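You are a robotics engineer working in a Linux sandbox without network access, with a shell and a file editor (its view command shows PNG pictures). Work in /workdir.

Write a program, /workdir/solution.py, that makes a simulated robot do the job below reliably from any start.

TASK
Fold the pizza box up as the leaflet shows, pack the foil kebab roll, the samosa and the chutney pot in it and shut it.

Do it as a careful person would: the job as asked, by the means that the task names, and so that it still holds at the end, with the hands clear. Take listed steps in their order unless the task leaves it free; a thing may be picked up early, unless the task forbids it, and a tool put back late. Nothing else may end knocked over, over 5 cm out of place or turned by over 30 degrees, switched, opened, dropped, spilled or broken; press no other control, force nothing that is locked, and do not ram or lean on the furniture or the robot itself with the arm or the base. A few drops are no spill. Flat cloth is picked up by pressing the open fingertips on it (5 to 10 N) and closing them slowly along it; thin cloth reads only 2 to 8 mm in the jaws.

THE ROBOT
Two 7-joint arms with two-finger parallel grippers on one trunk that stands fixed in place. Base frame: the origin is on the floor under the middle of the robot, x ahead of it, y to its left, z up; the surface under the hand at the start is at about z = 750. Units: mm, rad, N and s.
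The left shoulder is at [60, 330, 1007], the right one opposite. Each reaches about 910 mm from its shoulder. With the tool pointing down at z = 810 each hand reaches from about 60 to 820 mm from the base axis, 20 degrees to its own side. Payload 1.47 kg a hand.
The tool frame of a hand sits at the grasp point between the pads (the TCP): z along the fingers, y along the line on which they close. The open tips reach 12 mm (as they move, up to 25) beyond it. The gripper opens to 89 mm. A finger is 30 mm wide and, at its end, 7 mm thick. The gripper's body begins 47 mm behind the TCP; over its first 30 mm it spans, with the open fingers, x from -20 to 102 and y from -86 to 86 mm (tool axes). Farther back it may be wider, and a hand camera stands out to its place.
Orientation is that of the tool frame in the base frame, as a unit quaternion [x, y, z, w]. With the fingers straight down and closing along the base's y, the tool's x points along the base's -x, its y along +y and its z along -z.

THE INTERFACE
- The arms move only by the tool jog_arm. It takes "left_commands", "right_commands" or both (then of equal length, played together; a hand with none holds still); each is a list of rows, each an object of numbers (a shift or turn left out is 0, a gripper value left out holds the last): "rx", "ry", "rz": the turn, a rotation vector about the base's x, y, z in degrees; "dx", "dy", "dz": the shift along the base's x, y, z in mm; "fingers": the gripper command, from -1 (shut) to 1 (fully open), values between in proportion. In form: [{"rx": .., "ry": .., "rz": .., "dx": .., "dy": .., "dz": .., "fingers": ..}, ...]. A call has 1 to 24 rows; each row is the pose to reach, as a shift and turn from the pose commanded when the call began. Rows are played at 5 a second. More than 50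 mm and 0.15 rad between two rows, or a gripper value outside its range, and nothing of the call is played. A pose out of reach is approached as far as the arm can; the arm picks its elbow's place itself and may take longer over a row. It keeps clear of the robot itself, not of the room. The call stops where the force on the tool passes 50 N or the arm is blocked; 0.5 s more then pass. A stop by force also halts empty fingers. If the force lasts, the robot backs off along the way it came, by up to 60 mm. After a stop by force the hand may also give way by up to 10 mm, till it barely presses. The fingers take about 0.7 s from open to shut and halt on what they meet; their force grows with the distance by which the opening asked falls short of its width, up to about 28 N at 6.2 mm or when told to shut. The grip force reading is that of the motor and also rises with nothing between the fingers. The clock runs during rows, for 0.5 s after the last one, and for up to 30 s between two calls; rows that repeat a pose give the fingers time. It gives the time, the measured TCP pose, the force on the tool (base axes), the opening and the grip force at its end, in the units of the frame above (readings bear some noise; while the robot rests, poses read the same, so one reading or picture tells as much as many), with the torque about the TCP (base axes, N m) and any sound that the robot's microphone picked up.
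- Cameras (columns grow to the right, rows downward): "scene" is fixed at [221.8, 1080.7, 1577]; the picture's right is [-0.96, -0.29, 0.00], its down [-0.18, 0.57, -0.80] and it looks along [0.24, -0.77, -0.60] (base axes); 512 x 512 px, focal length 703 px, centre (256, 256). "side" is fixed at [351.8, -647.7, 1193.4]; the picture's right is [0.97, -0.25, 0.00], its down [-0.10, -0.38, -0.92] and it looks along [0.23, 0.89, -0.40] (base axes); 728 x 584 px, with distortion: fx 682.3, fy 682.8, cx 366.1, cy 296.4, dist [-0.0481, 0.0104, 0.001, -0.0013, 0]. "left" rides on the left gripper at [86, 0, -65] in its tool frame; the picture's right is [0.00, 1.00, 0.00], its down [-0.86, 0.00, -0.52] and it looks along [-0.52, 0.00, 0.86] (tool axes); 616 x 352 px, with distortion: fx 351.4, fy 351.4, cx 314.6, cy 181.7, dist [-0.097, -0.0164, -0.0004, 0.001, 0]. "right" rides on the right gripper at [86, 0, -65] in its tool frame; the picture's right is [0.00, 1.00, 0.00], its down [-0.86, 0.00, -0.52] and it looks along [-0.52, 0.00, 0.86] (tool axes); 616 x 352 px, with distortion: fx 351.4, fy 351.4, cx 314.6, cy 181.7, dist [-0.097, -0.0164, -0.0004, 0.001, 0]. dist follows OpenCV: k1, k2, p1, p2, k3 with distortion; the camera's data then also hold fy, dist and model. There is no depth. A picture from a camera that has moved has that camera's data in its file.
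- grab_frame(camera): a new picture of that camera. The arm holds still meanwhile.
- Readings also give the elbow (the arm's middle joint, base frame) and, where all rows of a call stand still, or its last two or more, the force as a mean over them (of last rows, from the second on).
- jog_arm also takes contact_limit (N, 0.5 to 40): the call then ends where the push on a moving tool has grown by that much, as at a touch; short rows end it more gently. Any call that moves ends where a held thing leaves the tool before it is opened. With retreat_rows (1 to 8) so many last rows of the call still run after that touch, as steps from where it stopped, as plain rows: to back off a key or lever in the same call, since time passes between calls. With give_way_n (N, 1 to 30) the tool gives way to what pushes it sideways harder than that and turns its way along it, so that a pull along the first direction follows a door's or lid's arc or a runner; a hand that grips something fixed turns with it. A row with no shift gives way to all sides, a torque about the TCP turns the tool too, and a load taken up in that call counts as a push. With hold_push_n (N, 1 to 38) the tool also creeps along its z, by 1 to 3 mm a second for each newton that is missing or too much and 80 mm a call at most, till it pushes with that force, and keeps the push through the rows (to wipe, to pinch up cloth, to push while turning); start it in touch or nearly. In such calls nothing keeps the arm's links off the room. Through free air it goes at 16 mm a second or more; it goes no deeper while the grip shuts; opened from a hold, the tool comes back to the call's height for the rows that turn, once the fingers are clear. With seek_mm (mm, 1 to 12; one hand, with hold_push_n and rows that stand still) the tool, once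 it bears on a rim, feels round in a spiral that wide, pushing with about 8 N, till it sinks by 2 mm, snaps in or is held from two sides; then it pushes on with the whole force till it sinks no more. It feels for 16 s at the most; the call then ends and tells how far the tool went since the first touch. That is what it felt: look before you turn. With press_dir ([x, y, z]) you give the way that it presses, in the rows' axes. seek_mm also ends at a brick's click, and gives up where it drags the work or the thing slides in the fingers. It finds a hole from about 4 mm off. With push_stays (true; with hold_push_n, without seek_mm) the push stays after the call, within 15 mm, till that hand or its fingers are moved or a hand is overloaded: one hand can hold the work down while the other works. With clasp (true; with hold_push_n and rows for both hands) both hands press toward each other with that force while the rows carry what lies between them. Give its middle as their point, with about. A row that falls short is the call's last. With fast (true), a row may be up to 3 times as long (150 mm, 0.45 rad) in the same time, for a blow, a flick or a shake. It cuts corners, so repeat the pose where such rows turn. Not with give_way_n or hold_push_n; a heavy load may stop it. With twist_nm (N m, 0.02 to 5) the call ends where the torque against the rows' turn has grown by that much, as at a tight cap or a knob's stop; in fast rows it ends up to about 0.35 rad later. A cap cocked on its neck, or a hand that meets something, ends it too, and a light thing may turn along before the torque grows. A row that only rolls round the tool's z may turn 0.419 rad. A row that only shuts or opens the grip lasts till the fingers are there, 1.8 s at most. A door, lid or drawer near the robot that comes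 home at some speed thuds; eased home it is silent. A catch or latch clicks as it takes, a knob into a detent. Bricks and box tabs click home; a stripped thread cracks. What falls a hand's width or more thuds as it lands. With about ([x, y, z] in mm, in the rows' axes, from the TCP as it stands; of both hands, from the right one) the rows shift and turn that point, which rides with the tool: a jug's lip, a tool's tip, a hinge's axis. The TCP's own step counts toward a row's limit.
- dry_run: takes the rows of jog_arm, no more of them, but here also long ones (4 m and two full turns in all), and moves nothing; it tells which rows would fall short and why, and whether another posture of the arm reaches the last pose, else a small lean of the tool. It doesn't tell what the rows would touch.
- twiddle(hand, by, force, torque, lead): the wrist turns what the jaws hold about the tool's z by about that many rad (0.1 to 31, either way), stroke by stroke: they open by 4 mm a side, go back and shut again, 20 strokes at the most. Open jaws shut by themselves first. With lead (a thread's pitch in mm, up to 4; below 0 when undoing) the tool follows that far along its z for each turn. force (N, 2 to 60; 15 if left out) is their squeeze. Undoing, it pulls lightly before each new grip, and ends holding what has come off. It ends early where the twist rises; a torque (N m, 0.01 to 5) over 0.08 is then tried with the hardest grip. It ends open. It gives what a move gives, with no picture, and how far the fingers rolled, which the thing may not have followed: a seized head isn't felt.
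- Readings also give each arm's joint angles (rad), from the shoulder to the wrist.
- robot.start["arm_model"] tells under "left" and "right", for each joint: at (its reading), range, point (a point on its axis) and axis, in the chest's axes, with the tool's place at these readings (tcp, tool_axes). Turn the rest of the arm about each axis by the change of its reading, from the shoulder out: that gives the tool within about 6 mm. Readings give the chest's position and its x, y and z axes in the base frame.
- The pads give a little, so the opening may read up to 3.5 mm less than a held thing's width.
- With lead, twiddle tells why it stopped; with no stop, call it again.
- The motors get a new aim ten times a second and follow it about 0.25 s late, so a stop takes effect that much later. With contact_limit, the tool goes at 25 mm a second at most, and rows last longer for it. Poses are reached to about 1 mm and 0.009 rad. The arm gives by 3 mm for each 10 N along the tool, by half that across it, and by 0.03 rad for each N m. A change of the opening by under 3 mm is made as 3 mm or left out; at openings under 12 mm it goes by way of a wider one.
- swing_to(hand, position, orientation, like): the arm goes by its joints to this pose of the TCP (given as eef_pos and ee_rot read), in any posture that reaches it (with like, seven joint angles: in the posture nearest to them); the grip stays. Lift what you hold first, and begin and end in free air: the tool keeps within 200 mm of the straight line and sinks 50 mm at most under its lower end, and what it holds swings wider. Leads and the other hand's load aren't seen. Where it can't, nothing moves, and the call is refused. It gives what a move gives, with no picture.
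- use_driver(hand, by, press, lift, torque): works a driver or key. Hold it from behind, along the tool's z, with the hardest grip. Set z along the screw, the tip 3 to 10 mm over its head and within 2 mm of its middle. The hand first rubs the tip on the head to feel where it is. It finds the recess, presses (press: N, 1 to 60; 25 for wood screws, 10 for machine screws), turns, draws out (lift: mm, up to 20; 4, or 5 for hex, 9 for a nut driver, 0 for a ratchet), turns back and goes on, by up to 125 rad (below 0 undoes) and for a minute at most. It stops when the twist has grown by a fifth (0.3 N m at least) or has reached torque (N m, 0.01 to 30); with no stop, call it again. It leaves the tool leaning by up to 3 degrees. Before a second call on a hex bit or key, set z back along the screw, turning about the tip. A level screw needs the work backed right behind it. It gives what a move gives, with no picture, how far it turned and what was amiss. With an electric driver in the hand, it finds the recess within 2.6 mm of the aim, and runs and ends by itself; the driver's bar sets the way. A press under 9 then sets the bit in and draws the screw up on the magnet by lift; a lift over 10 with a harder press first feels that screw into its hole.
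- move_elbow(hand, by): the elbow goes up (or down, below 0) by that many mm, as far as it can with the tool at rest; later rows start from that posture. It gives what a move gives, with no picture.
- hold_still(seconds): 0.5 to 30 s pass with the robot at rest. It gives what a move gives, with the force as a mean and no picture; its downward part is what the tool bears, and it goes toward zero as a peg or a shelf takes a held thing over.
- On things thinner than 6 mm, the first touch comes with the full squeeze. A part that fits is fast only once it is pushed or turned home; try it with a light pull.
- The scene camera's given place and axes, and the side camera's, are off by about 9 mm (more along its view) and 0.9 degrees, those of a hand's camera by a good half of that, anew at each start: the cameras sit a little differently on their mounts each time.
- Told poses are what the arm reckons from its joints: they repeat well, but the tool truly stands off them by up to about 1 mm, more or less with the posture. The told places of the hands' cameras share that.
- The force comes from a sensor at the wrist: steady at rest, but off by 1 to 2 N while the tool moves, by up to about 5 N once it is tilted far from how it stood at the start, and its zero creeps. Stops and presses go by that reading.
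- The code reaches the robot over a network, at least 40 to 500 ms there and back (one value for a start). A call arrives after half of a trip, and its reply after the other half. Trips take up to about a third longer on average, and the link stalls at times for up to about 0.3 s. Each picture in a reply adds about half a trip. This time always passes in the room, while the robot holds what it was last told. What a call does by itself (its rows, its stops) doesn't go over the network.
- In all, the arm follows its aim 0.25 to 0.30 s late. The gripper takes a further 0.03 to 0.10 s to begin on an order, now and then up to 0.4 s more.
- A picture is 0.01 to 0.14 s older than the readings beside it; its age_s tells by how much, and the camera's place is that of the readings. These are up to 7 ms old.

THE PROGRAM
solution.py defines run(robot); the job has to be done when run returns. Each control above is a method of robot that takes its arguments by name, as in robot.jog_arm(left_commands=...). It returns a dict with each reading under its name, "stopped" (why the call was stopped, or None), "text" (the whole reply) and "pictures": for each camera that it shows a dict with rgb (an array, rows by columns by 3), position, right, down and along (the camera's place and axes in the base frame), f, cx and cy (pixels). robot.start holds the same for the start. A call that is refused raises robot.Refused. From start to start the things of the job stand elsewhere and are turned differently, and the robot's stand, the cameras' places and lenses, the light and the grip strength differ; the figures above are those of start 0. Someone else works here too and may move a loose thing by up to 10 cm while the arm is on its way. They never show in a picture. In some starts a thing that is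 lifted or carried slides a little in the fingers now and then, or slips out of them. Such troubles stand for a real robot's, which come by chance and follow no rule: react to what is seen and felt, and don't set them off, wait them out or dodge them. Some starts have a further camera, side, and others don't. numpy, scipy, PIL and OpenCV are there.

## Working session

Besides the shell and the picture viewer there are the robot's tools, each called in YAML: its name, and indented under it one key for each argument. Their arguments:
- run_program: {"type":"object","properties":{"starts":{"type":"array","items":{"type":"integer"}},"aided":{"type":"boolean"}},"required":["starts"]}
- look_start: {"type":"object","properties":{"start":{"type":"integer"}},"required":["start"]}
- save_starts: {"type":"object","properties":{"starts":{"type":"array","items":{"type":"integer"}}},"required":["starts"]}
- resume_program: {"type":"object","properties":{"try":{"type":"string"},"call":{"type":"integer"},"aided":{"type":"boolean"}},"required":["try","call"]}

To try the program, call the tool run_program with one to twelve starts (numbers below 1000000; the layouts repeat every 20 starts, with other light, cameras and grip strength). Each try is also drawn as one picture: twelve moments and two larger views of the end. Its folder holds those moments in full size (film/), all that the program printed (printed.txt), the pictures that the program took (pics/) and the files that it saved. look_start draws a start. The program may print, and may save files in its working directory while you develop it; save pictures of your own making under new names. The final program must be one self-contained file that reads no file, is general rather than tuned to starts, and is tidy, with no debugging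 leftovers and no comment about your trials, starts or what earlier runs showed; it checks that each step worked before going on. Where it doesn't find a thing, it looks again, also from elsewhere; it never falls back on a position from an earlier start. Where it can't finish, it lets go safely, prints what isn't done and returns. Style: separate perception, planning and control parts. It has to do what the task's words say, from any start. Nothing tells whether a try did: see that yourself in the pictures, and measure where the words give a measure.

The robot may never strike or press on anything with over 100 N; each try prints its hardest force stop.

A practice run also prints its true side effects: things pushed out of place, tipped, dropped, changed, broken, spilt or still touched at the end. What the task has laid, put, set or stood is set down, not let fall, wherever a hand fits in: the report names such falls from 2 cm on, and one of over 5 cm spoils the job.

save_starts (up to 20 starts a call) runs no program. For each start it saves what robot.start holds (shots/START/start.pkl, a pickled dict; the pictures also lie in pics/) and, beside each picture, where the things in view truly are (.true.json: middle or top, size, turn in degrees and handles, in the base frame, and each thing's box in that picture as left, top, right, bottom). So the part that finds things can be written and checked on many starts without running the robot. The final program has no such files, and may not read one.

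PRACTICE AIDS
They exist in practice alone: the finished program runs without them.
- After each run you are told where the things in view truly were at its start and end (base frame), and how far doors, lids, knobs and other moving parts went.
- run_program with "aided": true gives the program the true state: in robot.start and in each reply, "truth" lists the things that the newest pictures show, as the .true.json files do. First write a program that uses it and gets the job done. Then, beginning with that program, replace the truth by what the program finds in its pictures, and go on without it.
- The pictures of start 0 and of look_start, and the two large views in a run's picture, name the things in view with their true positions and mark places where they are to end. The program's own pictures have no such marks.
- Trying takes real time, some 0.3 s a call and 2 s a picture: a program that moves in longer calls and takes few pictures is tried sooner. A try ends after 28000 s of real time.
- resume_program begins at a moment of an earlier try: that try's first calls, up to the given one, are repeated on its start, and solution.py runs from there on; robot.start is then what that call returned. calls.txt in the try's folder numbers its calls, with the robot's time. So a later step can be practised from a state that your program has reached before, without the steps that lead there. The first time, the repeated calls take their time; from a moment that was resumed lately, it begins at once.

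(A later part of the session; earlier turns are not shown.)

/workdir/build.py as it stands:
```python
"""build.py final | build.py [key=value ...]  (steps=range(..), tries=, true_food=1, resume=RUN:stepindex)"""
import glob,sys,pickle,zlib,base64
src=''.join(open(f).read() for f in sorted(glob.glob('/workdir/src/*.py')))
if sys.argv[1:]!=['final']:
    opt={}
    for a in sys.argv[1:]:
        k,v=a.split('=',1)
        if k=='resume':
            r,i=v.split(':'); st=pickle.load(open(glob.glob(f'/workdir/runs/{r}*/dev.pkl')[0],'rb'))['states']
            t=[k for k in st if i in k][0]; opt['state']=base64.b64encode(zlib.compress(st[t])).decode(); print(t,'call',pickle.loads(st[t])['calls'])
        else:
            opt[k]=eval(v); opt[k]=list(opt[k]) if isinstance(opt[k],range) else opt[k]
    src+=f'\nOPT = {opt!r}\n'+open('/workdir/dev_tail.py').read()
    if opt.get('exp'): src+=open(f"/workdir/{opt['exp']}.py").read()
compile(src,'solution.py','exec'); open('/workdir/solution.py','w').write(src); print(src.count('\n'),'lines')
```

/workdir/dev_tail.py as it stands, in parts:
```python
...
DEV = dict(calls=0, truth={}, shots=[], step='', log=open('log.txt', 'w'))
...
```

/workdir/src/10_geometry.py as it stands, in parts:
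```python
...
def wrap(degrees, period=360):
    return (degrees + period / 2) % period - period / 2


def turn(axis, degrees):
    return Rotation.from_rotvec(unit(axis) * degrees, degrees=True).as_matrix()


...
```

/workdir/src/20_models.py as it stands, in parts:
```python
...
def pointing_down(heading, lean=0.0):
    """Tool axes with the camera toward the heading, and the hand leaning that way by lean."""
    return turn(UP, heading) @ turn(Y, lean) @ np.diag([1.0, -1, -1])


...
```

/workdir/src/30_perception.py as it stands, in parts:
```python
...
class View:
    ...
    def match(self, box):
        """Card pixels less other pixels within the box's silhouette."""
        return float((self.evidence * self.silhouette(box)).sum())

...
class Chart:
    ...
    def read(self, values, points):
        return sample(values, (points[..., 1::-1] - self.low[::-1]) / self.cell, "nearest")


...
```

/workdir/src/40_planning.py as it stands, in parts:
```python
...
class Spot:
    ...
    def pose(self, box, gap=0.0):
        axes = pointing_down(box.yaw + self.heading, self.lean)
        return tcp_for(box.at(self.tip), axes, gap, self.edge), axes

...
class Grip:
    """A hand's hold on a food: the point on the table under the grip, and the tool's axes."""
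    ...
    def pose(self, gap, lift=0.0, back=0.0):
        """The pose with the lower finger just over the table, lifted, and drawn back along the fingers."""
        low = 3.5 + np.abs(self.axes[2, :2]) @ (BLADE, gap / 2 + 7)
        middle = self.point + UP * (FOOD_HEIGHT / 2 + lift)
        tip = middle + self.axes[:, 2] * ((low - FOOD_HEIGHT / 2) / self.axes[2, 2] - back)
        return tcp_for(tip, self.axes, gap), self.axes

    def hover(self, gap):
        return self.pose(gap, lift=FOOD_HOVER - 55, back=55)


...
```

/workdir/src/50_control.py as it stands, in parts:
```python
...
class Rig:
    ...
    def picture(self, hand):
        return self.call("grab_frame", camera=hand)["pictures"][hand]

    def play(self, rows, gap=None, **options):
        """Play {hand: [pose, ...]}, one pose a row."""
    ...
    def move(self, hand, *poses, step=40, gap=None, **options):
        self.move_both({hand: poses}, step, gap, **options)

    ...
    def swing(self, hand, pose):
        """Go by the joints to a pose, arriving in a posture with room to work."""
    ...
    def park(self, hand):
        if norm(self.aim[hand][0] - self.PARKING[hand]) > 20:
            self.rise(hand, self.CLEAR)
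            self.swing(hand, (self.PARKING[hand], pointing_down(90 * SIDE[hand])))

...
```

```bash
cd /workdir && python3 - <<'EOF'
import glob,re,numpy as np
for d in sorted(glob.glob('runs/07[158]_start*')+glob.glob('runs/06[34]_start*')):
    L=open(d+'/log.txt').read().split('\n'); dt=[]; last=None; G=[]; E=[]
    for l in L:
        m=re.match(r'\s+# (\d+) ([\d.]+) (\w+)',l)
        if not m: continue
        n,t=int(m[1]),float(m[2])
        if last and last[0]==n-1: dt.append(t-last[1])
        last=(n,t)
        k=re.search(r'g([23]\.\d)/([\d.]+)',l)
        if k and float(k[2])>15: G.append(float(k[2]))
    m=re.search(r'STEP pack the foil.*?\n(DONE|FAILED)','\n'.join(L),re.S); s=''
    if m:
        s=' '.join(f"{g}/{f}{'!' if x else ''}" for g,f,x in re.findall(r'g(3[0-5]\.\d|2[89]\.\d)/(\d+\.\d) \[.*?\]\s?(stopped)?.*',m[0]) if float(f)>0.5)[:70]
    print(d[5:],'lat %.2f'%(np.percentile(dt,10)-0.7),'grip %.1f'%np.median(G or [0]),s)
EOF
```

```text
063_start10 lat 0.30 grip 17.0 34.5/3.4 33.6/1.5 31.6/3.7 31.3/3.6 31.3/3.4 31.3/3.3 31.3/2.9 31.3/3.
063_start11 lat 0.60 grip 0.0 
063_start12 lat 0.10 grip 25.0 32.8/2.0 30.7/3.1 30.7/3.4 30.7/3.0 30.7/3.9 30.7/3.4 30.7/3.6 30.7/3.
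063_start2 lat 0.50 grip 0.0 
063_start3 lat 0.20 grip 24.8 33.2/1.5 30.8/3.8 30.8/3.6 30.8/3.6 30.8/4.2 30.8/4.2 30.8/3.3 30.8/3.
063_start4 lat 0.20 grip 19.9 34.4/1.0 34.4/2.0 29.2/3.3 29.2/3.2 29.2/3.3 29.2/3.5 29.2/3.6 29.2/3.
063_start6 lat 0.20 grip 24.9 34.7/1.0 33.1/2.4 32.8/1.3 30.4/4.2 30.4/4.0 30.4/4.8 30.4/4.3 30.4/4.
063_start7 lat 0.10 grip 24.9 34.0/3.1 33.3/1.2 31.3/3.0 31.6/2.9 31.6/2.7 31.6/2.5 31.6/2.6 31.6/2.
063_start8 lat 0.20 grip 24.9 35.3/1.3 33.7/3.3 32.8/1.6 30.4/4.1 30.4/4.1 30.4/4.2 30.4/4.0 30.4/4.
063_start9 lat 0.61 grip 0.0 
064_start21 lat 0.10 grip 24.9 32.1/2.6 30.3/3.5 30.9/3.8 30.9/4.1 30.9/3.7 30.9/3.9 30.9/3.8 30.9/4.
064_start22 lat 0.20 grip 24.8 
064_start25 lat 0.50 grip 24.9 
064_start29 lat 0.30 grip 25.0 
064_start31 lat 0.60 grip 24.9 
064_start33 lat 0.10 grip 24.9 
064_start34 lat 0.30 grip 21.0 35.6/0.6 33.1/1.9 30.8/4.0 30.8/3.8 30.8/3.1 30.8/3.6 30.8/3.3 30.8/3.
064_start35 lat 0.20 grip 17.9 
064_start36 lat 0.40 grip 0.0 
064_start37 lat 0.20 grip 24.8 
064_start38 lat 0.97 grip 0.0 
064_start39 lat 0.20 grip 25.1 
071_start40 lat 0.20 grip 21.0 33.7/1.9 31.1/2.7 31.1/3.0 31.1/3.0 31.1/3.2 31.1/3.1 31.1/2.5 31.1/3.
071_start41 lat 0.10 grip 18.1 33.6/3.4 32.9/1.5 32.0/4.8 31.3/3.3 31.3/2.9 31.3/2.8 31.3/2.8 31.3/2.
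071_start42 lat 0.50 grip 25.0 33.1/1.1 33.1/1.6 31.2/3.5 31.2/2.3 31.2/2.8 28.8/13.5 33.1/0.9 30.7/1
071_start45 lat 0.30 grip 24.9 34.5/4.0 32.8/1.0 31.2/3.3 31.2/3.7 31.2/3.1 31.2/3.9 31.2/3.5 31.2/3.
071_start49 lat 0.10 grip 24.9 33.5/3.5 32.8/1.9 30.5/4.3 30.5/4.6 30.5/3.6 30.5/4.6 30.5/3.8 30.5/4.
071_start51 lat 0.40 grip 24.7 35.9/1.5 32.9/2.4 32.5/1.7 30.0/1.1 30.0/1.2 30.0/0.7 33.2/0.6
071_start53 lat 0.40 grip 24.9 33.5/2.3 33.1/1.6 31.0/3.1 31.0/3.9 31.0/3.5 31.0/4.4 31.0/4.3 31.0/3.
071_start55 lat 0.30 grip 24.7 34.0/1.7 34.0/1.8 30.0/3.3 30.0/3.1 30.0/2.8 30.0/2.5 30.0/3.7 30.0/3.
071_start56 lat 0.20 grip 25.0 35.6/1.3 32.5/1.8 30.7/4.1 30.7/3.3 30.7/3.4 30.7/3.8 30.7/4.1 30.7/4.
071_start57 lat 0.10 grip 25.0 32.8/2.0 32.8/1.5 31.2/3.4 31.2/4.1 31.2/3.4 31.2/3.4 31.2/3.5 31.2/3.
071_start58 lat 0.40 grip 17.9 34.4/3.1 33.2/1.1 31.6/2.5 29.6/5.6 29.6/5.5 29.6/6.2 29.6/5.9 29.6/6.
071_start59 lat 0.10 grip 17.8 32.8/2.0 32.8/1.5 31.2/3.0 31.2/2.9 31.2/3.1 31.2/2.5 31.2/3.1 31.2/2.
075_start43 lat 0.20 grip 25.0 31.3/2.5 31.6/3.0 31.6/3.0 31.6/3.0 31.6/2.7 31.6/3.3 31.6/2.4 31.6/2.
075_start44 lat 0.10 grip 24.8 31.6/2.7 31.6/2.9 31.6/3.2 31.6/2.5 31.6/2.9 31.6/3.0 31.6/2.6 31.6/3.
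075_start46 lat 0.30 grip 24.9 31.2/3.2 31.2/2.8 31.2/2.8 31.2/2.9 31.2/2.1 31.6/2.9 31.6/2.5 31.2/2.
075_start47 lat 0.20 grip 24.9 31.7/2.9 31.7/3.2 31.7/3.0 31.7/3.0 31.7/2.7 31.7/3.0 31.7/2.7 31.7/3.
075_start48 lat 0.20 grip 18.7 
075_start50 lat 0.20 grip 24.9 31.6/3.6 31.3/3.4 31.3/3.1 31.3/3.2 31.3/2.7 31.3/3.0 31.3/3.3 31.3/2.
075_start52 lat 0.10 grip 24.8 31.5/2.8 31.5/2.6 31.5/2.7 31.5/3.4 31.5/2.8 31.5/2.4 31.5/3.1 31.5/2.
075_start54 lat 0.40 grip 18.9 31.7/2.6 31.7/2.5 31.7/3.0 31.7/3.0 31.7/3.1 31.7/2.4 31.7/2.8 31.7/2.
075_start61 lat 0.40 grip 24.9 31.6/2.5 31.6/2.5 31.6/2.7 31.6/3.1 31.6/2.8 31.6/3.0 31.6/3.3 31.6/3.
075_start69 lat 0.20 grip 22.7 31.6/2.9 31.6/2.6 31.6/2.6 31.6/2.6 31.6/2.9 31.6/3.1 31.6/2.4 31.6/2.
075_start71 lat 0.20 grip 20.9 31.6/3.2 31.6/2.8 31.6/3.3 31.6/2.9 31.6/2.9 31.6/2.9 31.6/3.1 31.6/2.
075_start76 lat 0.40 grip 20.9 31.6/2.8 31.6/3.4 31.6/2.5 31.6/2.7 31.6/3.1 31.6/3.2 31.6/2.7 31.6/2.
078_start40 lat 0.20 grip 20.8 31.4/3.0 31.4/2.6 31.4/3.3 31.4/2.5 31.4/2.7 31.4/3.0 31.4/3.2 31.4/3.
078_start43 lat 0.30 grip 25.1 32.0/4.1 31.6/2.8 31.6/2.9 31.6/2.8 31.6/3.3
078_start45 lat 0.30 grip 24.9 32.8/5.0 31.6/3.3 31.6/2.9 31.6/2.5 31.6/2.7 31.6/2.2
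078_start48 lat 0.20 grip 19.1 31.6/3.0 31.6/2.4 31.6/2.9 31.6/3.2 31.6/2.9 31.6/2.8 31.6/3.0 31.6/2.
078_start51 lat 0.40 grip 24.7 31.2/3.5 31.5/3.4 31.5/3.4 31.5/2.9 31.2/2.9 31.5/2.7 31.5/3.2 31.5/3.
078_start54 lat 0.40 grip 18.8 31.7/2.7 31.7/2.1 31.7/2.5 31.7/2.4 31.7/2.3 31.7/2.7 31.7/2.4 31.7/2.
078_start56 lat 0.20 grip 24.9 30.4/1.1 30.4/1.0 30.4/0.9 30.4/1.4 30.7/1.6 30.4/1.3 30.4/0.8 30.7/1.
078_start58 lat 0.40 grip 18.0 32.0/2.0 32.0/2.5 32.0/2.2 32.0/2.7 32.0/2.2 32.8/3.9 31.6/2.6 31.6/2.
```

```bash
cd /workdir && cat > e2.py <<'EOF'

def goto_roll(job, lean=12, lift=0.0):
    rig = job.rig
    rig.play({h: [rig.aim[h]] for h in HANDS}, 0)
    rig.park('left'); rig.swing('right', (vec(600, 0, 1050), pointing_down(0, -10))); rig.picture('right')
    t = DEV['truth']['foil kebab roll']; c = vec(*t['centre'][:2], TABLE)
    heading = t['yaw'] if abs(wrap(t['yaw'] + 90)) < 90 else t['yaw'] + 180
    take = Grip('right', c, turn(np.cross(X, UP), lean) @ pointing_down(heading))
    rig.swing('right', take.hover(58)); rig.move('right', take.pose(58, back=55), gap=58)
    rig.move('right', take.pose(58, back=5), step=6, contact_limit=4); rig.move('right', take.pose(30.5, lift), gap=41)
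    return take
def experiment(job):
    rig = job.rig; goto_roll(job); print('calls', DEV['calls'])
    r = rig.robot.dry_run(right_commands=[dict(dz=1)]); print({k: str(v)[:60] for k, v in r.items() if k != 'truth'})
    r = rig.robot.grab_frame(camera='right'); print({k: str(v)[:60] for k, v in r.items() if k != 'truth'}, r['text'], {k: v for k, v in r['pictures']['right'].items() if k != 'rgb'}.keys())
    for f, a in ((rig.robot.move_elbow, dict(hand='left', by=0)), (rig.robot.hold_still, dict(seconds=0.5)), (rig.robot.move_elbow, dict(hand='left', by=1)), (rig.robot.hold_still, dict(seconds=0.5))):
        try: r = f(**a); print(r['t'], r['text'][-100:])
        except Exception as e: print(e)
EOF
python3 build.py "exp='e2'"
```

```text
2196 lines
```

run_program:
  starts: [44]
  aided: true

```text
start 44: the program crashed; ended at 17 s after 7 calls; force stops 0; side effects: kebab roll is still touched; picture: runs/090_start44/film.png
truly, at the start (base frame, mm): pizza box middle [477.0, 23.0, 751.0], turned 11.0 degrees; foil kebab roll middle [693.0, 51.0, 764.0], turned -76.0 degrees; pizza box inside top [477.0, 25.0, 753.0], turned 11.0 degrees; samosa middle [680.0, 164.0, 764.0], turned 103.0 degrees; chutney pot middle [665.0, -167.0, 764.0], turned 25.0 degrees; toothpick holder middle [379.0, -261.0, 764.0], turned -46.0 degrees; pizza box left front ear middle [384.0, -119.0, 751.0], turned to -0.0 degrees (shut 90.0, open 0.0); pizza box inner wall middle [511.0, -156.0, 751.0], turned to -0.0 degrees (shut 90.0, open 0.0); pizza box wall top middle [506.0, -127.0, 751.0], turned to -0.0 degrees (shut 90.0, open 0.0); holder cap middle [354.0, -284.0, 764.0], turned -49.0 degrees; pizza box front wall middle [500.0, -98.0, 751.0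], turned to -0.0 degrees (shut 90.0, open 0.0); pizza box back wall middle [455.0, 144.0, 751.0], turned to 0.0 degrees (shut 90.0, open 0.0); pizza box lid middle [433.0, 260.0, 751.0], turned to 0.0 degrees (shut 90.0, open 0.0); pizza box left lid wing middle [326.0, 244.0, 751.0], turned to 0.0 degrees (shut 90.0, open 0.0); pizza box left back ear middle [339.0, 122.0, 751.0], turned to 0.0 degrees (shut 90.0, open 0.0); peach saucer middle [545.0, -295.0, 761.0], turned -90.0 degrees
truly, at the end (base frame, mm): pizza box middle [477.0, 23.0, 751.0], turned 11.0 degrees; foil kebab roll middle [676.0, -17.0, 763.0], turned -78.0 degrees; pizza box inside top [477.0, 25.0, 753.0], turned 11.0 degrees; samosa middle [680.0, 164.0, 764.0], turned 103.0 degrees; chutney pot middle [665.0, -167.0, 764.0], turned 25.0 degrees; pizza box right side middle [594.0, 45.0, 751.0], turned to -0.0 degrees (shut 90.0, open 0.0); pizza box right front ear middle [616.0, -75.0, 751.0], turned to -0.0 degrees (shut 90.0, open 0.0); box leaflet middle [839.0, -35.0, 878.0], turned -90.0 degrees; pizza box right back ear middle [571.0, 165.0, 751.0], turned to 0.0 degrees (shut 90.0, open 0.0); pizza box front wall middle [500.0, -98.0, 751.0], turned to -0.0 degrees (shut 90.0, open 0.0); pizza box back wall middle [455.0, 144.0, 751.0], turned to 0.0 degrees (shut 90.0, open 0.0); pizza box wall top middle [506.0, -127.0, 751.0], turned to -0.0 degrees (shut 90.0, open 0.0); pizza box inner wall middle [511.0, -156.0, 751.0], turned to -0.0 degrees (shut 90.0, open 0.0); pizza box right lid wing middle [538.0, 284.0, 751.0], turned to 0.0 degrees (shut 90.0, open 0.0); salt shaker middle [960.0, 150.0, 794.0], turned -90.0 degrees; tumbler middle [935.0, 250.0, 796.0], turned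 -90.0 degrees
truly, parts that move: pizza box left front ear turns from 90 (shut) to 0 (open) degrees: -0 at the start, -0 to -0 on the way, -0 at the end; pizza box inner wall turns from 90 (shut) to 0 (open) degrees: -0 at the start, -0 to -0 on the way, -0 at the end; pizza box wall top turns from 90 (shut) to 0 (open) degrees: -0 at the start, -0 to -0 on the way, -0 at the end; pizza box front wall turns from 90 (shut) to 0 (open) degrees: -0 at the start, -0 to -0 on the way, -0 at the end; pizza box back wall turns from 90 (shut) to 0 (open) degrees: 0 at the start, 0 to 0 on the way, 0 at the end; pizza box lid turns from 90 (shut) to 0 (open) degrees: 0 at the start, 0 to 0 on the way, 0 at the end; pizza box left lid wing turns from 90 (shut) to 0 (open) degrees: 0 at the start, 0 to 0 on the way, 0 at the end; pizza box left back ear turns from 90 (shut) to 0 (open) degrees: 0 at the start, 0 to 0 on the way, 0 at the end
Traceback (most recent call last):
  File "solution.py", line 2165, in run
    try: (experiment if OPT.get('exp') else Job.carry_out)(job)
         ~~~~~~~~~~~~~~~~~~~~~~~~~~~~~~~~~~~~~~~~~~~~~~~~~^^^^^
  File "solution.py", line 2191, in experiment
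    rig = job.rig; goto_roll(job); print('calls', DEV['calls'])
                   ~~~~~~~~~^^^^^
  File "solution.py", line 2188, in goto_roll
    rig.move('right', take.pose(58, back=5), step=6, contact_limit=4); rig.move('right', take.pose(30.5, lift), gap=41)
    ~~~~~~~~^^^^^^^^^^^^^^^^^^^^^^^^^^^^^^^^^^^^^^^^^^^^^^^^^^^^^^^^^
  File "solution.py", line 1213, in move
    self.move_both({hand: poses}, step, gap, **options)
    ~~~~~~~~~~~~~~^^^^^^^^^^^^^^^^^^^^^^^^^^^^^^^^^^^^^
  File "solution.py", line 1210, in move_both
    self.play(rows, gap, **options)
    ~~~~~~~~~^^^^^^^^^^^^^^^^^^^^^^
  File "solution.py", line 1187, in play
    raise (Slip if "left the tool" in stopped else OutOfReach if "blocked" in stopped else Setback)(stopped)
<run_path>.Setback: stopped in row 8 (right hand): the force on the tool changed by as much as was asked; the commanded pose now lies on the row's line, as far along as the tool got
```

```bash
cd /workdir && python3 - <<'EOF'
s=open('e2.py').read()
s=s.replace("""    t = DEV['truth']['foil kebab roll']; c = vec(*t['centre'][:2], TABLE)
    heading = t['yaw'] if abs(wrap(t['yaw'] + 90)) < 90 else t['yaw'] + 180
    take = Grip('right', c, turn(np.cross(X, UP), lean) @ pointing_down(heading))
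    rig.swing('right', take.hover(58)); rig.move('right', take.pose(58, back=55), gap=58)
""","""    for k in range(3):
        t = DEV['truth']['foil kebab roll']; c = vec(*t['centre'][:2], TABLE)
        heading = t['yaw'] if abs(wrap(t['yaw'] + 90)) < 90 else t['yaw'] + 180
        take = Grip('right', c, turn(np.cross(X, UP), lean) @ pointing_down(heading))
        if k == 0: rig.swing('right', take.hover(58))
        rig.move('right', take.pose(58, back=55), gap=58); rig.picture('right')
""")
open('e2.py','w').write(s)
EOF
python3 build.py "exp='e2'"
```

```text
2198 lines
```

run_program:
  starts: [44]
  aided: true

```text
start 44: the program ran to its end; ended at 24 s after 19 calls; force stops 0; side effects: none; picture: runs/091_start44/film.png
truly, at the start (base frame, mm): pizza box middle [477.0, 23.0, 751.0], turned 11.0 degrees; foil kebab roll middle [693.0, 51.0, 764.0], turned -76.0 degrees; pizza box inside top [477.0, 25.0, 753.0], turned 11.0 degrees; samosa middle [680.0, 164.0, 764.0], turned 103.0 degrees; chutney pot middle [665.0, -167.0, 764.0], turned 25.0 degrees; toothpick holder middle [379.0, -261.0, 764.0], turned -46.0 degrees; pizza box left front ear middle [384.0, -119.0, 751.0], turned to -0.0 degrees (shut 90.0, open 0.0); pizza box inner wall middle [511.0, -156.0, 751.0], turned to -0.0 degrees (shut 90.0, open 0.0); pizza box wall top middle [506.0, -127.0, 751.0], turned to -0.0 degrees (shut 90.0, open 0.0); holder cap middle [354.0, -284.0, 764.0], turned -49.0 degrees; pizza box front wall middle [500.0, -98.0, 751.0], turned to -0.0 degrees (shut 90.0, open 0.0); pizza box back wall middle [455.0, 144.0, 751.0], turned to 0.0 degrees (shut 90.0, open 0.0); pizza box lid middle [433.0, 260.0, 751.0], turned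 to 0.0 degrees (shut 90.0, open 0.0); pizza box left lid wing middle [326.0, 244.0, 751.0], turned to 0.0 degrees (shut 90.0, open 0.0); pizza box left back ear middle [339.0, 122.0, 751.0], turned to 0.0 degrees (shut 90.0, open 0.0); peach saucer middle [545.0, -295.0, 761.0], turned -90.0 degrees
truly, at the end (base frame, mm): pizza box middle [477.0, 23.0, 751.0], turned 11.0 degrees; foil kebab roll middle [693.0, 51.0, 764.0], turned -76.0 degrees; pizza box inside top [477.0, 25.0, 753.0], turned 11.0 degrees; samosa middle [680.0, 164.0, 764.0], turned 103.0 degrees; chutney pot middle [665.0, -167.0, 764.0], turned 25.0 degrees; pizza box right side middle [594.0, 45.0, 751.0], turned to -0.0 degrees (shut 90.0, open 0.0); pizza box right front ear middle [616.0, -75.0, 751.0], turned to -0.0 degrees (shut 90.0, open 0.0); box leaflet middle [839.0, -35.0, 878.0], turned -90.0 degrees; pizza box right back ear middle [571.0, 165.0, 751.0], turned to 0.0 degrees (shut 90.0, open 0.0); bread crumb middle [710.0, 250.0, 752.0], turned -90.0 degrees; pizza box front wall middle [500.0, -98.0, 751.0], turned to -0.0 degrees (shut 90.0, open 0.0); pizza box back wall middle [455.0, 144.0, 751.0], turned to 0.0 degrees (shut 90.0, open 0.0); pizza box wall top middle [506.0, -127.0, 751.0], turned to -0.0 degrees (shut 90.0, open 0.0); pizza box inner wall middle [511.0, -156.0, 751.0], turned to -0.0 degrees (shut 90.0, open 0.0); pizza box right lid wing middle [538.0, 284.0, 751.0], turned to 0.0 degrees (shut 90.0, open 0.0); salt shaker middle [960.0, 150.0, 794.0], turned -90.0 degrees
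truly, parts that move: pizza box left front ear turns from 90 (shut) to 0 (open) degrees: -0 at the start, -0 to -0 on the way, -0 at the end; pizza box inner wall turns from 90 (shut) to 0 (open) degrees: -0 at the start, -0 to -0 on the way, -0 at the end; pizza box wall top turns from 90 (shut) to 0 (open) degrees: -0 at the start, -0 to -0 on the way, -0 at the end; pizza box front wall turns from 90 (shut) to 0 (open) degrees: -0 at the start, -0 to -0 on the way, -0 at the end; pizza box back wall turns from 90 (shut) to 0 (open) degrees: 0 at the start, 0 to 0 on the way, 0 at the end; pizza box lid turns from 90 (shut) to 0 (open) degrees: 0 at the start, 0 to 0 on the way, 0 at the end; pizza box left lid wing turns from 90 (shut) to 0 (open) degrees: 0 at the start, 0 to 0 on the way, 0 at the end; pizza box left back ear turns from 90 (shut) to 0 (open) degrees: 0 at the start, 0 to 0 on the way, 0 at the end
calls 13
{'stopped': 'None', 'text': 'every row is in reach', 'every row is in reach': '', 'pictures': '{}'}
{'stopped': 'None', 'text': 'taken', 'taken': '', 'pictures': "{'right': {'position': array([695.4, -33.3, 850.9]), 'right'"} taken dict_keys(['position', 'right', 'down', 'along', 'f', 'cx', 'cy', 'fy', 'dist', 'model', 'age_s'])
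21.2 ]
chest position: [0.0, 0.0, 1007.0]
chest axes: [[1.0, 0.0, 0.0], [0.0, 1.0, 0.0], [0.0, 0.0, 1.0]]
22.2 ]
chest position: [0.0, 0.0, 1007.0]
chest axes: [[1.0, 0.0, 0.0], [0.0, 1.0, 0.0], [0.0, 0.0, 1.0]]
23.1 ]
chest position: [0.0, 0.0, 1007.0]
chest axes: [[1.0, 0.0, 0.0], [0.0, 1.0, 0.0], [0.0, 0.0, 1.0]]
24.2 ]
chest position: [0.0, 0.0, 1007.0]
chest axes: [[1.0, 0.0, 0.0], [0.0, 1.0, 0.0], [0.0, 0.0, 1.0]]
```

```bash
cd /workdir && cat > solution.py <<'EOF'
import numpy as np
def run(robot):
    hand='right'
    def go(g,dz=0): return robot.jog_arm(right_commands=[dict(dz=dz,fingers=2*g/88.8-1)])
    def s(r): return f"{r['right_finger_gap']}/{r['right_gripper_force']}{'!' if r['stopped'] else ''}"
    for g0 in (88.8,82,75,68,61,54,47,41):
        out=[]
        for i in range(6):
            go(g0,-1.5); r=go(g0); t=r['t']; r=go(30.5,1.5); a=s(r); dt=r['t']-t; r=robot.hold_still(seconds=0.5)
            out.append(f"{a}({dt:.1f})>{s(r)}")
        print(g0,*out)
    go(50)
EOF
```

```text
(no output)
```

resume_program:
  try: "091_start44"
  call: 13
  aided: true

```text
start 44: the program ran to its end; ended at 224 s after 193 calls; force stops 0; side effects: kebab roll broken; picture: runs/092_start44/film.png
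truly, at the start (base frame, mm): pizza box middle [477.0, 23.0, 751.0], turned 11.0 degrees; foil kebab roll middle [693.0, 51.0, 764.0], turned -76.0 degrees; pizza box inside top [477.0, 25.0, 753.0], turned 11.0 degrees; samosa middle [680.0, 164.0, 764.0], turned 103.0 degrees; chutney pot middle [665.0, -167.0, 764.0], turned 25.0 degrees; toothpick holder middle [379.0, -261.0, 764.0], turned -46.0 degrees; pizza box left front ear middle [384.0, -119.0, 751.0], turned to -0.0 degrees (shut 90.0, open 0.0); pizza box inner wall middle [511.0, -156.0, 751.0], turned to -0.0 degrees (shut 90.0, open 0.0); pizza box wall top middle [506.0, -127.0, 751.0], turned to -0.0 degrees (shut 90.0, open 0.0); holder cap middle [354.0, -284.0, 764.0], turned -49.0 degrees; pizza box front wall middle [500.0, -98.0, 751.0], turned to -0.0 degrees (shut 90.0, open 0.0); pizza box back wall middle [455.0, 144.0, 751.0], turned to 0.0 degrees (shut 90.0, open 0.0); pizza box lid middle [433.0, 260.0, 751.0], turned to 0.0 degrees (shut 90.0, open 0.0); pizza box left lid wing middle [326.0, 244.0, 751.0], turned to 0.0 degrees (shut 90.0, open 0.0); pizza box left back ear middle [339.0, 122.0, 751.0], turned to 0.0 degrees (shut 90.0, open 0.0); peach saucer middle [545.0, -295.0, 761.0], turned -90.0 degrees
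truly, at the end (base frame, mm): pizza box middle [477.0, 23.0, 751.0], turned 11.0 degrees; foil kebab roll middle [693.0, 52.0, 764.0], turned -76.0 degrees; pizza box inside top [477.0, 25.0, 753.0], turned 11.0 degrees; samosa middle [680.0, 164.0, 764.0], turned 103.0 degrees; chutney pot middle [665.0, -167.0, 764.0], turned 25.0 degrees; pizza box right side middle [594.0, 45.0, 751.0], turned to -0.0 degrees (shut 90.0, open 0.0); pizza box right front ear middle [616.0, -75.0, 751.0], turned to -0.0 degrees (shut 90.0, open 0.0); pizza box right back ear middle [571.0, 165.0, 751.0], turned to 0.0 degrees (shut 90.0, open 0.0); box leaflet middle [839.0, -35.0, 878.0], turned -90.0 degrees; bread crumb middle [710.0, 250.0, 752.0], turned -90.0 degrees; pizza box front wall middle [500.0, -98.0, 751.0], turned to -0.0 degrees (shut 90.0, open 0.0); pizza box back wall middle [455.0, 144.0, 751.0], turned to 0.0 degrees (shut 90.0, open 0.0); pizza box wall top middle [506.0, -127.0, 751.0], turned to -0.0 degrees (shut 90.0, open 0.0); pizza box inner wall middle [511.0, -156.0, 751.0], turned to -0.0 degrees (shut 90.0, open 0.0); pizza box right lid wing middle [538.0, 284.0, 751.0], turned to 0.0 degrees (shut 90.0, open 0.0); salt shaker middle [960.0, 150.0, 794.0], turned -90.0 degrees
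truly, parts that move: pizza box left front ear turns from 90 (shut) to 0 (open) degrees: -0 at the start, -0 to -0 on the way, -0 at the end; pizza box inner wall turns from 90 (shut) to 0 (open) degrees: -0 at the start, -0 to -0 on the way, -0 at the end; pizza box wall top turns from 90 (shut) to 0 (open) degrees: -0 at the start, -0 to -0 on the way, -0 at the end; pizza box front wall turns from 90 (shut) to 0 (open) degrees: -0 at the start, -0 to -0 on the way, -0 at the end; pizza box back wall turns from 90 (shut) to 0 (open) degrees: 0 at the start, 0 to 0 on the way, 0 at the end; pizza box lid turns from 90 (shut) to 0 (open) degrees: 0 at the start, 0 to 0 on the way, 0 at the end; pizza box left lid wing turns from 90 (shut) to 0 (open) degrees: 0 at the start, 0 to 0 on the way, 0 at the end; pizza box left back ear turns from 90 (shut) to 0 (open) degrees: 0 at the start, 0 to 0 on the way, 0 at the end
88.8 28.4/0.1(1.3)>29.6/1.5 29.2/1.8(1.4)>29.2/1.8 30.8/0.4(1.4)>30.8/0.9 30.8/1.0(1.6)>30.8/0.6 30.8/0.9(1.3)>30.8/1.2 29.6/1.8(1.4)>29.6/1.8
82 30.4/1.6(1.4)>30.4/1.1 30.4/1.7(1.3)>30.4/0.8 30.8/1.5(0.8)>30.8/1.0 30.4/5.0(0.8)>28.8/2.7 30.8/1.2(0.8)>30.8/0.9 30.8/1.6(1.0)>30.8/0.6
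75 30.4/0.6(1.4)>30.4/1.3 26.8/13.8(1.1)>31.2/2.0 30.4/1.1(1.4)>30.4/0.6 30.4/0.9(1.3)>30.4/0.8 28.8/2.3(1.4)>28.4/1.7 30.8/0.5(1.3)>30.8/0.7
68 29.2/2.0(1.4)>29.2/1.4 30.4/1.3(0.9)>30.4/0.9 30.4/0.7(1.4)>30.8/0.7 30.0/1.3(1.4)>30.0/1.0 30.4/1.1(1.3)>30.4/0.6 30.4/0.4(1.4)>30.4/0.5
61 28.8/1.7(1.4)>28.8/1.2 30.0/3.7(0.8)>29.2/1.6 30.4/0.7(1.3)>30.4/1.2 30.8/0.5(0.8)>30.8/0.7 29.6/2.7(0.8)>29.2/1.6 30.4/0.8(0.8)>30.4/0.3
54 31.2/1.0(1.3)>30.8/0.5 29.6/1.3(1.3)>29.6/1.3 30.4/5.3(0.8)>28.8/1.6 29.2/1.7(1.3)>29.2/0.8 30.8/0.8(0.8)>30.4/1.2 29.6/2.8(0.8)>28.8/1.5
47 29.6/2.1(0.8)>29.6/1.0 30.8/1.0(0.8)>30.8/0.3 28.8/1.9(1.4)>28.8/1.5 30.0/1.3(0.8)>29.6/1.1 30.8/0.9(1.4)>31.2/0.6 31.2/0.7(0.8)>31.2/0.6
41 30.4/0.6(0.8)>30.4/0.4 30.8/0.3(1.3)>30.8/0.9 30.0/1.5(1.4)>30.0/0.8 29.6/1.9(0.8)>29.6/1.0 30.4/0.5(1.3)>30.4/0.3 31.2/2.3(1.4)>31.2/2.0
```

```bash
cd /workdir; python3 mkx.py '[((41,30.5),200)]' 5
```

```text
(no output)
```

resume_program:
  try: "091_start44"
  call: 13
  aided: true

```text
start 44: the program ran to its end; ended at 39 s after 17 calls; force stops 0; side effects: kebab roll broken; picture: runs/093_start44/film.png
truly, at the start (base frame, mm): pizza box middle [477.0, 23.0, 751.0], turned 11.0 degrees; foil kebab roll middle [693.0, 51.0, 764.0], turned -76.0 degrees; pizza box inside top [477.0, 25.0, 753.0], turned 11.0 degrees; samosa middle [680.0, 164.0, 764.0], turned 103.0 degrees; chutney pot middle [665.0, -167.0, 764.0], turned 25.0 degrees; toothpick holder middle [379.0, -261.0, 764.0], turned -46.0 degrees; pizza box left front ear middle [384.0, -119.0, 751.0], turned to -0.0 degrees (shut 90.0, open 0.0); pizza box inner wall middle [511.0, -156.0, 751.0], turned to -0.0 degrees (shut 90.0, open 0.0); pizza box wall top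 middle [506.0, -127.0, 751.0], turned to -0.0 degrees (shut 90.0, open 0.0); holder cap middle [354.0, -284.0, 764.0], turned -49.0 degrees; pizza box front wall middle [500.0, -98.0, 751.0], turned to -0.0 degrees (shut 90.0, open 0.0); pizza box back wall middle [455.0, 144.0, 751.0], turned to 0.0 degrees (shut 90.0, open 0.0); pizza box lid middle [433.0, 260.0, 751.0], turned to 0.0 degrees (shut 90.0, open 0.0); pizza box left lid wing middle [326.0, 244.0, 751.0], turned to 0.0 degrees (shut 90.0, open 0.0); pizza box left back ear middle [339.0, 122.0, 751.0], turned to 0.0 degrees (shut 90.0, open 0.0); peach saucer middle [545.0, -295.0, 761.0], turned -90.0 degrees
truly, at the end (base frame, mm): pizza box middle [477.0, 23.0, 751.0], turned 11.0 degrees; foil kebab roll middle [694.0, 51.0, 764.0], turned -76.0 degrees; pizza box inside top [477.0, 25.0, 753.0], turned 11.0 degrees; samosa middle [680.0, 164.0, 764.0], turned 103.0 degrees; chutney pot middle [665.0, -167.0, 764.0], turned 25.0 degrees; pizza box right side middle [594.0, 45.0, 751.0], turned to -0.0 degrees (shut 90.0, open 0.0); pizza box right front ear middle [616.0, -75.0, 751.0], turned to -0.0 degrees (shut 90.0, open 0.0); box leaflet middle [839.0, -35.0, 878.0], turned -90.0 degrees; pizza box right back ear middle [571.0, 165.0, 751.0], turned to 0.0 degrees (shut 90.0, open 0.0); bread crumb middle [710.0, 250.0, 752.0], turned -90.0 degrees; pizza box front wall middle [500.0, -98.0, 751.0], turned to -0.0 degrees (shut 90.0, open 0.0); pizza box back wall middle [455.0, 144.0, 751.0], turned to 0.0 degrees (shut 90.0, open 0.0); pizza box wall top middle [506.0, -127.0, 751.0], turned to -0.0 degrees (shut 90.0, open 0.0); pizza box inner wall middle [511.0, -156.0, 751.0],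 turned to -0.0 degrees (shut 90.0, open 0.0); pizza box right lid wing middle [538.0, 284.0, 751.0], turned to 0.0 degrees (shut 90.0, open 0.0); salt shaker middle [960.0, 150.0, 794.0], turned -90.0 degrees
truly, parts that move: pizza box left front ear turns from 90 (shut) to 0 (open) degrees: -0 at the start, -0 to -0 on the way, -0 at the end; pizza box inner wall turns from 90 (shut) to 0 (open) degrees: -0 at the start, -0 to -0 on the way, -0 at the end; pizza box wall top turns from 90 (shut) to 0 (open) degrees: -0 at the start, -0 to -0 on the way, -0 at the end; pizza box front wall turns from 90 (shut) to 0 (open) degrees: -0 at the start, -0 to -0 on the way, -0 at the end; pizza box back wall turns from 90 (shut) to 0 (open) degrees: 0 at the start, 0 to 0 on the way, 0 at the end; pizza box lid turns from 90 (shut) to 0 (open) degrees: 0 at the start, 0 to 0 on the way, 0 at the end; pizza box left lid wing turns from 90 (shut) to 0 (open) degrees: 0 at the start, 0 to 0 on the way, 0 at the end; pizza box left back ear turns from 90 (shut) to 0 (open) degrees: 0 at the start, 0 to 0 on the way, 0 at the end
(41, 30.5) 8 [[28.8, 30.2, 31.0, 31.6, 31.6], [0.6, 1.2, 3.0, 3.7, 14.6]] 4:28.4/20.2(1.0) 5:30.8/0.4(1.0) 6:29.6/0.9(1.2) 7:!31.2/1.3(1.5) 4
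```

```bash
cd /workdir && cat > mkx.py <<'EOF'
import sys
open('solution.py','w').write('''
import numpy as np
from scipy.spatial.transform import Rotation
def run(robot):
    PLAN=%s; hand='right'; rng=np.random.default_rng(%s); PRE=%s
    R=Rotation.from_quat(robot.start[hand+'_ee_rot']).as_matrix(); y=R[:,1]*[1,1,0]; x=R[:,0]*[1,1,0]; off=0
    if PRE:
        for rows in PRE: r=robot.jog_arm(**{hand+'_commands':rows})
        print(r[hand+'_eef_pos'],r[hand+'_ft_force'])
    def go(g,d=0):
        rows=[dict(dx=float(y[0]*d),dy=float(y[1]*d),fingers=2*a/88.8-1) for a in np.atleast_1d(g)]
        if len(rows)>1:
            for i,row in enumerate(rows): row['dz']=0.3*(i+1)
        if g is steps[0]: rows[0]['dz']=-0.3*sum(np.size(s) for s in steps[1:] if np.size(s)>1)*(len(G)>0)
        return robot.jog_arm(**{hand+'_commands':rows})
    low=0
    for steps,n in PLAN:
        out=[]; G=[]
        for i in range(n):
            new=rng.uniform(-1,1); r=go(steps[0],new-off); off=new; t=''
            for g in steps[1:]:
                t0=r['t']; r=go(g); t+='!' if r['stopped'] else ''
            dt=r['t']-t0; a=r[hand+'_finger_gap'],r[hand+'_gripper_force']; r=robot.hold_still(seconds=0.5)
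            g,f=r[hand+'_finger_gap'],r[hand+'_gripper_force']; G.append((*a,g,f,dt))
            weak=f<0.6*(34.0-g)
            if t or a[1]>6 or f>6 or weak or i<4: out.append(f"{i}:{t}{a[0]}/{a[1]}({dt:.1f})>{g}/{f}")
            low=low+1 if weak else 0
            if low>2: break
        print(steps,len(G),np.percentile(G,[5,25,50,75,95],axis=0).T.round(1).tolist(),' '.join(out[:4]+['..']+out[4:][-14:]),len(out))
        if low>2: break
    go(50)
'''%(sys.argv[1],sys.argv[2] if len(sys.argv)>2 else 0,sys.argv[3] if len(sys.argv)>3 else None))
EOF
python3 mkx.py '[((41,(28,31.5)),150)]' 6
```

```text
(no output)
```

resume_program:
  try: "091_start44"
  call: 13
  aided: true

```text
start 44: the program ran to its end; ended at 58 s after 31 calls; force stops 0; side effects: kebab roll broken; picture: runs/094_start44/film.png
truly, at the start (base frame, mm): pizza box middle [477.0, 23.0, 751.0], turned 11.0 degrees; foil kebab roll middle [693.0, 51.0, 764.0], turned -76.0 degrees; pizza box inside top [477.0, 25.0, 753.0], turned 11.0 degrees; samosa middle [680.0, 164.0, 764.0], turned 103.0 degrees; chutney pot middle [665.0, -167.0, 764.0], turned 25.0 degrees; toothpick holder middle [379.0, -261.0, 764.0], turned -46.0 degrees; pizza box left front ear middle [384.0, -119.0, 751.0], turned to -0.0 degrees (shut 90.0, open 0.0); pizza box inner wall middle [511.0, -156.0, 751.0], turned to -0.0 degrees (shut 90.0, open 0.0); pizza box wall top middle [506.0, -127.0, 751.0], turned to -0.0 degrees (shut 90.0, open 0.0); holder cap middle [354.0, -284.0, 764.0], turned -49.0 degrees; pizza box front wall middle [500.0, -98.0, 751.0], turned to -0.0 degrees (shut 90.0, open 0.0); pizza box back wall middle [455.0, 144.0, 751.0], turned to 0.0 degrees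 (shut 90.0, open 0.0); pizza box lid middle [433.0, 260.0, 751.0], turned to 0.0 degrees (shut 90.0, open 0.0); pizza box left lid wing middle [326.0, 244.0, 751.0], turned to 0.0 degrees (shut 90.0, open 0.0); pizza box left back ear middle [339.0, 122.0, 751.0], turned to 0.0 degrees (shut 90.0, open 0.0); peach saucer middle [545.0, -295.0, 761.0], turned -90.0 degrees
truly, at the end (base frame, mm): pizza box middle [477.0, 23.0, 751.0], turned 11.0 degrees; foil kebab roll middle [695.0, 52.0, 764.0], turned -76.0 degrees; pizza box inside top [477.0, 25.0, 753.0], turned 11.0 degrees; samosa middle [680.0, 164.0, 764.0], turned 103.0 degrees; chutney pot middle [665.0, -167.0, 764.0], turned 25.0 degrees; pizza box right side middle [594.0, 45.0, 751.0], turned to -0.0 degrees (shut 90.0, open 0.0); pizza box right front ear middle [616.0, -75.0, 751.0], turned to -0.0 degrees (shut 90.0, open 0.0); box leaflet middle [839.0, -35.0, 878.0], turned -90.0 degrees; pizza box right back ear middle [571.0, 165.0, 751.0], turned to 0.0 degrees (shut 90.0, open 0.0); bread crumb middle [710.0, 250.0, 752.0], turned -90.0 degrees; pizza box front wall middle [500.0, -98.0, 751.0], turned to -0.0 degrees (shut 90.0, open 0.0); pizza box back wall middle [455.0, 144.0, 751.0], turned to 0.0 degrees (shut 90.0, open 0.0); pizza box wall top middle [506.0, -127.0, 751.0], turned to -0.0 degrees (shut 90.0, open 0.0); pizza box inner wall middle [511.0, -156.0, 751.0], turned to -0.0 degrees (shut 90.0, open 0.0); pizza box right lid wing middle [538.0, 284.0, 751.0], turned to 0.0 degrees (shut 90.0, open 0.0); salt shaker middle [960.0, 150.0, 794.0], turned -90.0 degrees
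truly, parts that move: pizza box left front ear turns from 90 (shut) to 0 (open) degrees: -0 at the start, -0 to -0 on the way, -0 at the end; pizza box inner wall turns from 90 (shut) to 0 (open) degrees: -0 at the start, -0 to -0 on the way, -0 at the end; pizza box wall top turns from 90 (shut) to 0 (open) degrees: -0 at the start, -0 to -0 on the way, -0 at the end; pizza box front wall turns from 90 (shut) to 0 (open) degrees: -0 at the start, -0 to -0 on the way, -0 at the end; pizza box back wall turns from 90 (shut) to 0 (open) degrees: 0 at the start, 0 to 0 on the way, 0 at the end; pizza box lid turns from 90 (shut) to 0 (open) degrees: 0 at the start, 0 to 0 on the way, 0 at the end; pizza box left lid wing turns from 90 (shut) to 0 (open) degrees: 0 at the start, 0 to 0 on the way, 0 at the end; pizza box left back ear turns from 90 (shut) to 0 (open) degrees: 0 at the start, 0 to 0 on the way, 0 at the end
(41, (28, 31.5)) 10 [[27.8, 30.4, 32.0, 32.0, 32.0], [0.6, 0.8, 0.9, 3.8, 8.6], [30.0, 31.6, 32.0, 32.0, 32.0], [0.6, 0.8, 1.3, 1.5, 4.9], [1.2, 1.4, 1.7, 1.9, 2.0]] 0:30.0/4.5(1.3)>30.0/5.0 1:30.0/5.5(1.2)>30.0/4.7 2:26.0/11.2(1.9)>31.6/1.5 3:32.0/0.8(1.7)>32.0/1.3 .. 4:32.0/0.9(1.4)>32.0/0.9 5:32.0/0.7(1.7)>32.0/0.4 7:32.0/1.7(2.0)>32.0/0.8 8:31.6/0.6(1.4)>31.6/1.3 9:32.0/0.9(1.8)>32.0/0.8 9
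```

```bash
cd /workdir && python3 mkx.py '[((41,35.3,30.5),150)]' 7
```

```text
(no output)
```

resume_program:
  try: "091_start44"
  call: 13
  aided: true

```text
start 44: the program ran to its end; ended at 55 s after 33 calls; force stops 0; side effects: kebab roll broken; picture: runs/095_start44/film.png
truly, at the start (base frame, mm): pizza box middle [477.0, 23.0, 751.0], turned 11.0 degrees; foil kebab roll middle [693.0, 51.0, 764.0], turned -76.0 degrees; pizza box inside top [477.0, 25.0, 753.0], turned 11.0 degrees; samosa middle [680.0, 164.0, 764.0], turned 103.0 degrees; chutney pot middle [665.0, -167.0, 764.0], turned 25.0 degrees; toothpick holder middle [379.0, -261.0, 764.0], turned -46.0 degrees; pizza box left front ear middle [384.0, -119.0, 751.0], turned to -0.0 degrees (shut 90.0, open 0.0); pizza box inner wall middle [511.0, -156.0, 751.0], turned to -0.0 degrees (shut 90.0, open 0.0); pizza box wall top middle [506.0, -127.0, 751.0], turned to -0.0 degrees (shut 90.0, open 0.0); holder cap middle [354.0, -284.0, 764.0], turned -49.0 degrees; pizza box front wall middle [500.0, -98.0, 751.0], turned to -0.0 degrees (shut 90.0, open 0.0); pizza box back wall middle [455.0, 144.0, 751.0], turned to 0.0 degrees (shut 90.0, open 0.0); pizza box lid middle [433.0, 260.0, 751.0], turned to 0.0 degrees (shut 90.0, open 0.0); pizza box left lid wing middle [326.0, 244.0, 751.0], turned to 0.0 degrees (shut 90.0, open 0.0); pizza box left back ear middle [339.0, 122.0, 751.0], turned to 0.0 degrees (shut 90.0, open 0.0); peach saucer middle [545.0, -295.0, 761.0], turned -90.0 degrees
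truly, at the end (base frame, mm): pizza box middle [477.0, 23.0, 751.0], turned 11.0 degrees; foil kebab roll middle [694.0, 52.0, 764.0], turned -76.0 degrees; pizza box inside top [477.0, 25.0, 753.0], turned 11.0 degrees; samosa middle [680.0, 164.0, 764.0], turned 103.0 degrees; chutney pot middle [665.0, -167.0, 764.0], turned 25.0 degrees; pizza box right side middle [594.0, 45.0, 751.0], turned to -0.0 degrees (shut 90.0, open 0.0); pizza box right front ear middle [616.0, -75.0, 751.0], turned to -0.0 degrees (shut 90.0, open 0.0); pizza box right back ear middle [571.0, 165.0, 751.0], turned to 0.0 degrees (shut 90.0, open 0.0); box leaflet middle [839.0, -35.0, 878.0], turned -90.0 degrees; bread crumb middle [710.0, 250.0, 752.0], turned -90.0 degrees; bread crumb middle [717.0, 261.0, 752.0], turned 10.0 degrees; pizza box front wall middle [500.0, -98.0, 751.0], turned to -0.0 degrees (shut 90.0, open 0.0); pizza box back wall middle [455.0, 144.0, 751.0], turned to 0.0 degrees (shut 90.0, open 0.0); pizza box wall top middle [506.0, -127.0, 751.0], turned to -0.0 degrees (shut 90.0, open 0.0); pizza box inner wall middle [511.0, -156.0, 751.0], turned to -0.0 degrees (shut 90.0, open 0.0); pizza box right lid wing middle [538.0, 284.0, 751.0], turned to 0.0 degrees (shut 90.0, open 0.0)
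truly, parts that move: pizza box left front ear turns from 90 (shut) to 0 (open) degrees: -0 at the start, -0 to -0 on the way, -0 at the end; pizza box inner wall turns from 90 (shut) to 0 (open) degrees: -0 at the start, -0 to -0 on the way, -0 at the end; pizza box wall top turns from 90 (shut) to 0 (open) degrees: -0 at the start, -0 to -0 on the way, -0 at the end; pizza box front wall turns from 90 (shut) to 0 (open) degrees: -0 at the start, -0 to -0 on the way, -0 at the end; pizza box back wall turns from 90 (shut) to 0 (open) degrees: 0 at the start, 0 to 0 on the way, 0 at the end; pizza box lid turns from 90 (shut) to 0 (open) degrees: 0 at the start, 0 to 0 on the way, 0 at the end; pizza box left lid wing turns from 90 (shut) to 0 (open) degrees: 0 at the start, 0 to 0 on the way, 0 at the end; pizza box left back ear turns from 90 (shut) to 0 (open) degrees: 0 at the start, 0 to 0 on the way, 0 at the end
(41, 35.3, 30.5) 8 [[28.5, 29.4, 30.4, 31.2, 31.5], [1.1, 1.8, 2.6, 3.8, 5.1], [28.8, 29.4, 30.4, 31.2, 31.5], [0.5, 1.7, 2.3, 3.2, 5.0], [1.0, 1.0, 1.0, 1.1, 1.3]] 0:!31.6/2.6(1.1)>31.6/2.7 1:30.0/5.2(1.0)>30.0/5.2 2:!31.2/3.4(1.0)>31.2/2.5 3:29.6/4.9(1.1)>29.6/4.6 .. 4:!31.2/1.8(1.4)>31.2/1.8 5:28.4/2.5(1.0)>28.8/2.1 6:30.8/0.8(1.0)>30.8/0.0 7:28.8/1.6(1.0)>28.8/1.3 8
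```

```bash
cd /workdir && cat > solution.py <<'EOF'
import numpy as np
from scipy.spatial.transform import Rotation
def run(robot):
    rng=np.random.default_rng(1)
    def go(g): return robot.jog_arm(right_commands=[dict(fingers=2*g/88.8-1)])
    def s(r): return r['right_finger_gap'],r['right_gripper_force']
    f=open('out.txt','w')
    for rep in range(16):
        for start in (35.5,38,47):
            for ask in (31.5,30.5,29.5,28.5,27.5,26.5):
                go(start); t=go(start)['t'] if False else robot.hold_still(seconds=0.5)['t']; r=go(ask); a=s(r); dt=r['t']-t
                print(rep,start,ask,*a,round(dt,1),int(bool(r['stopped'])),*s(robot.hold_still(seconds=0.5)),file=f,flush=True)
    go(50)
EOF
```

```text
(no output)
```

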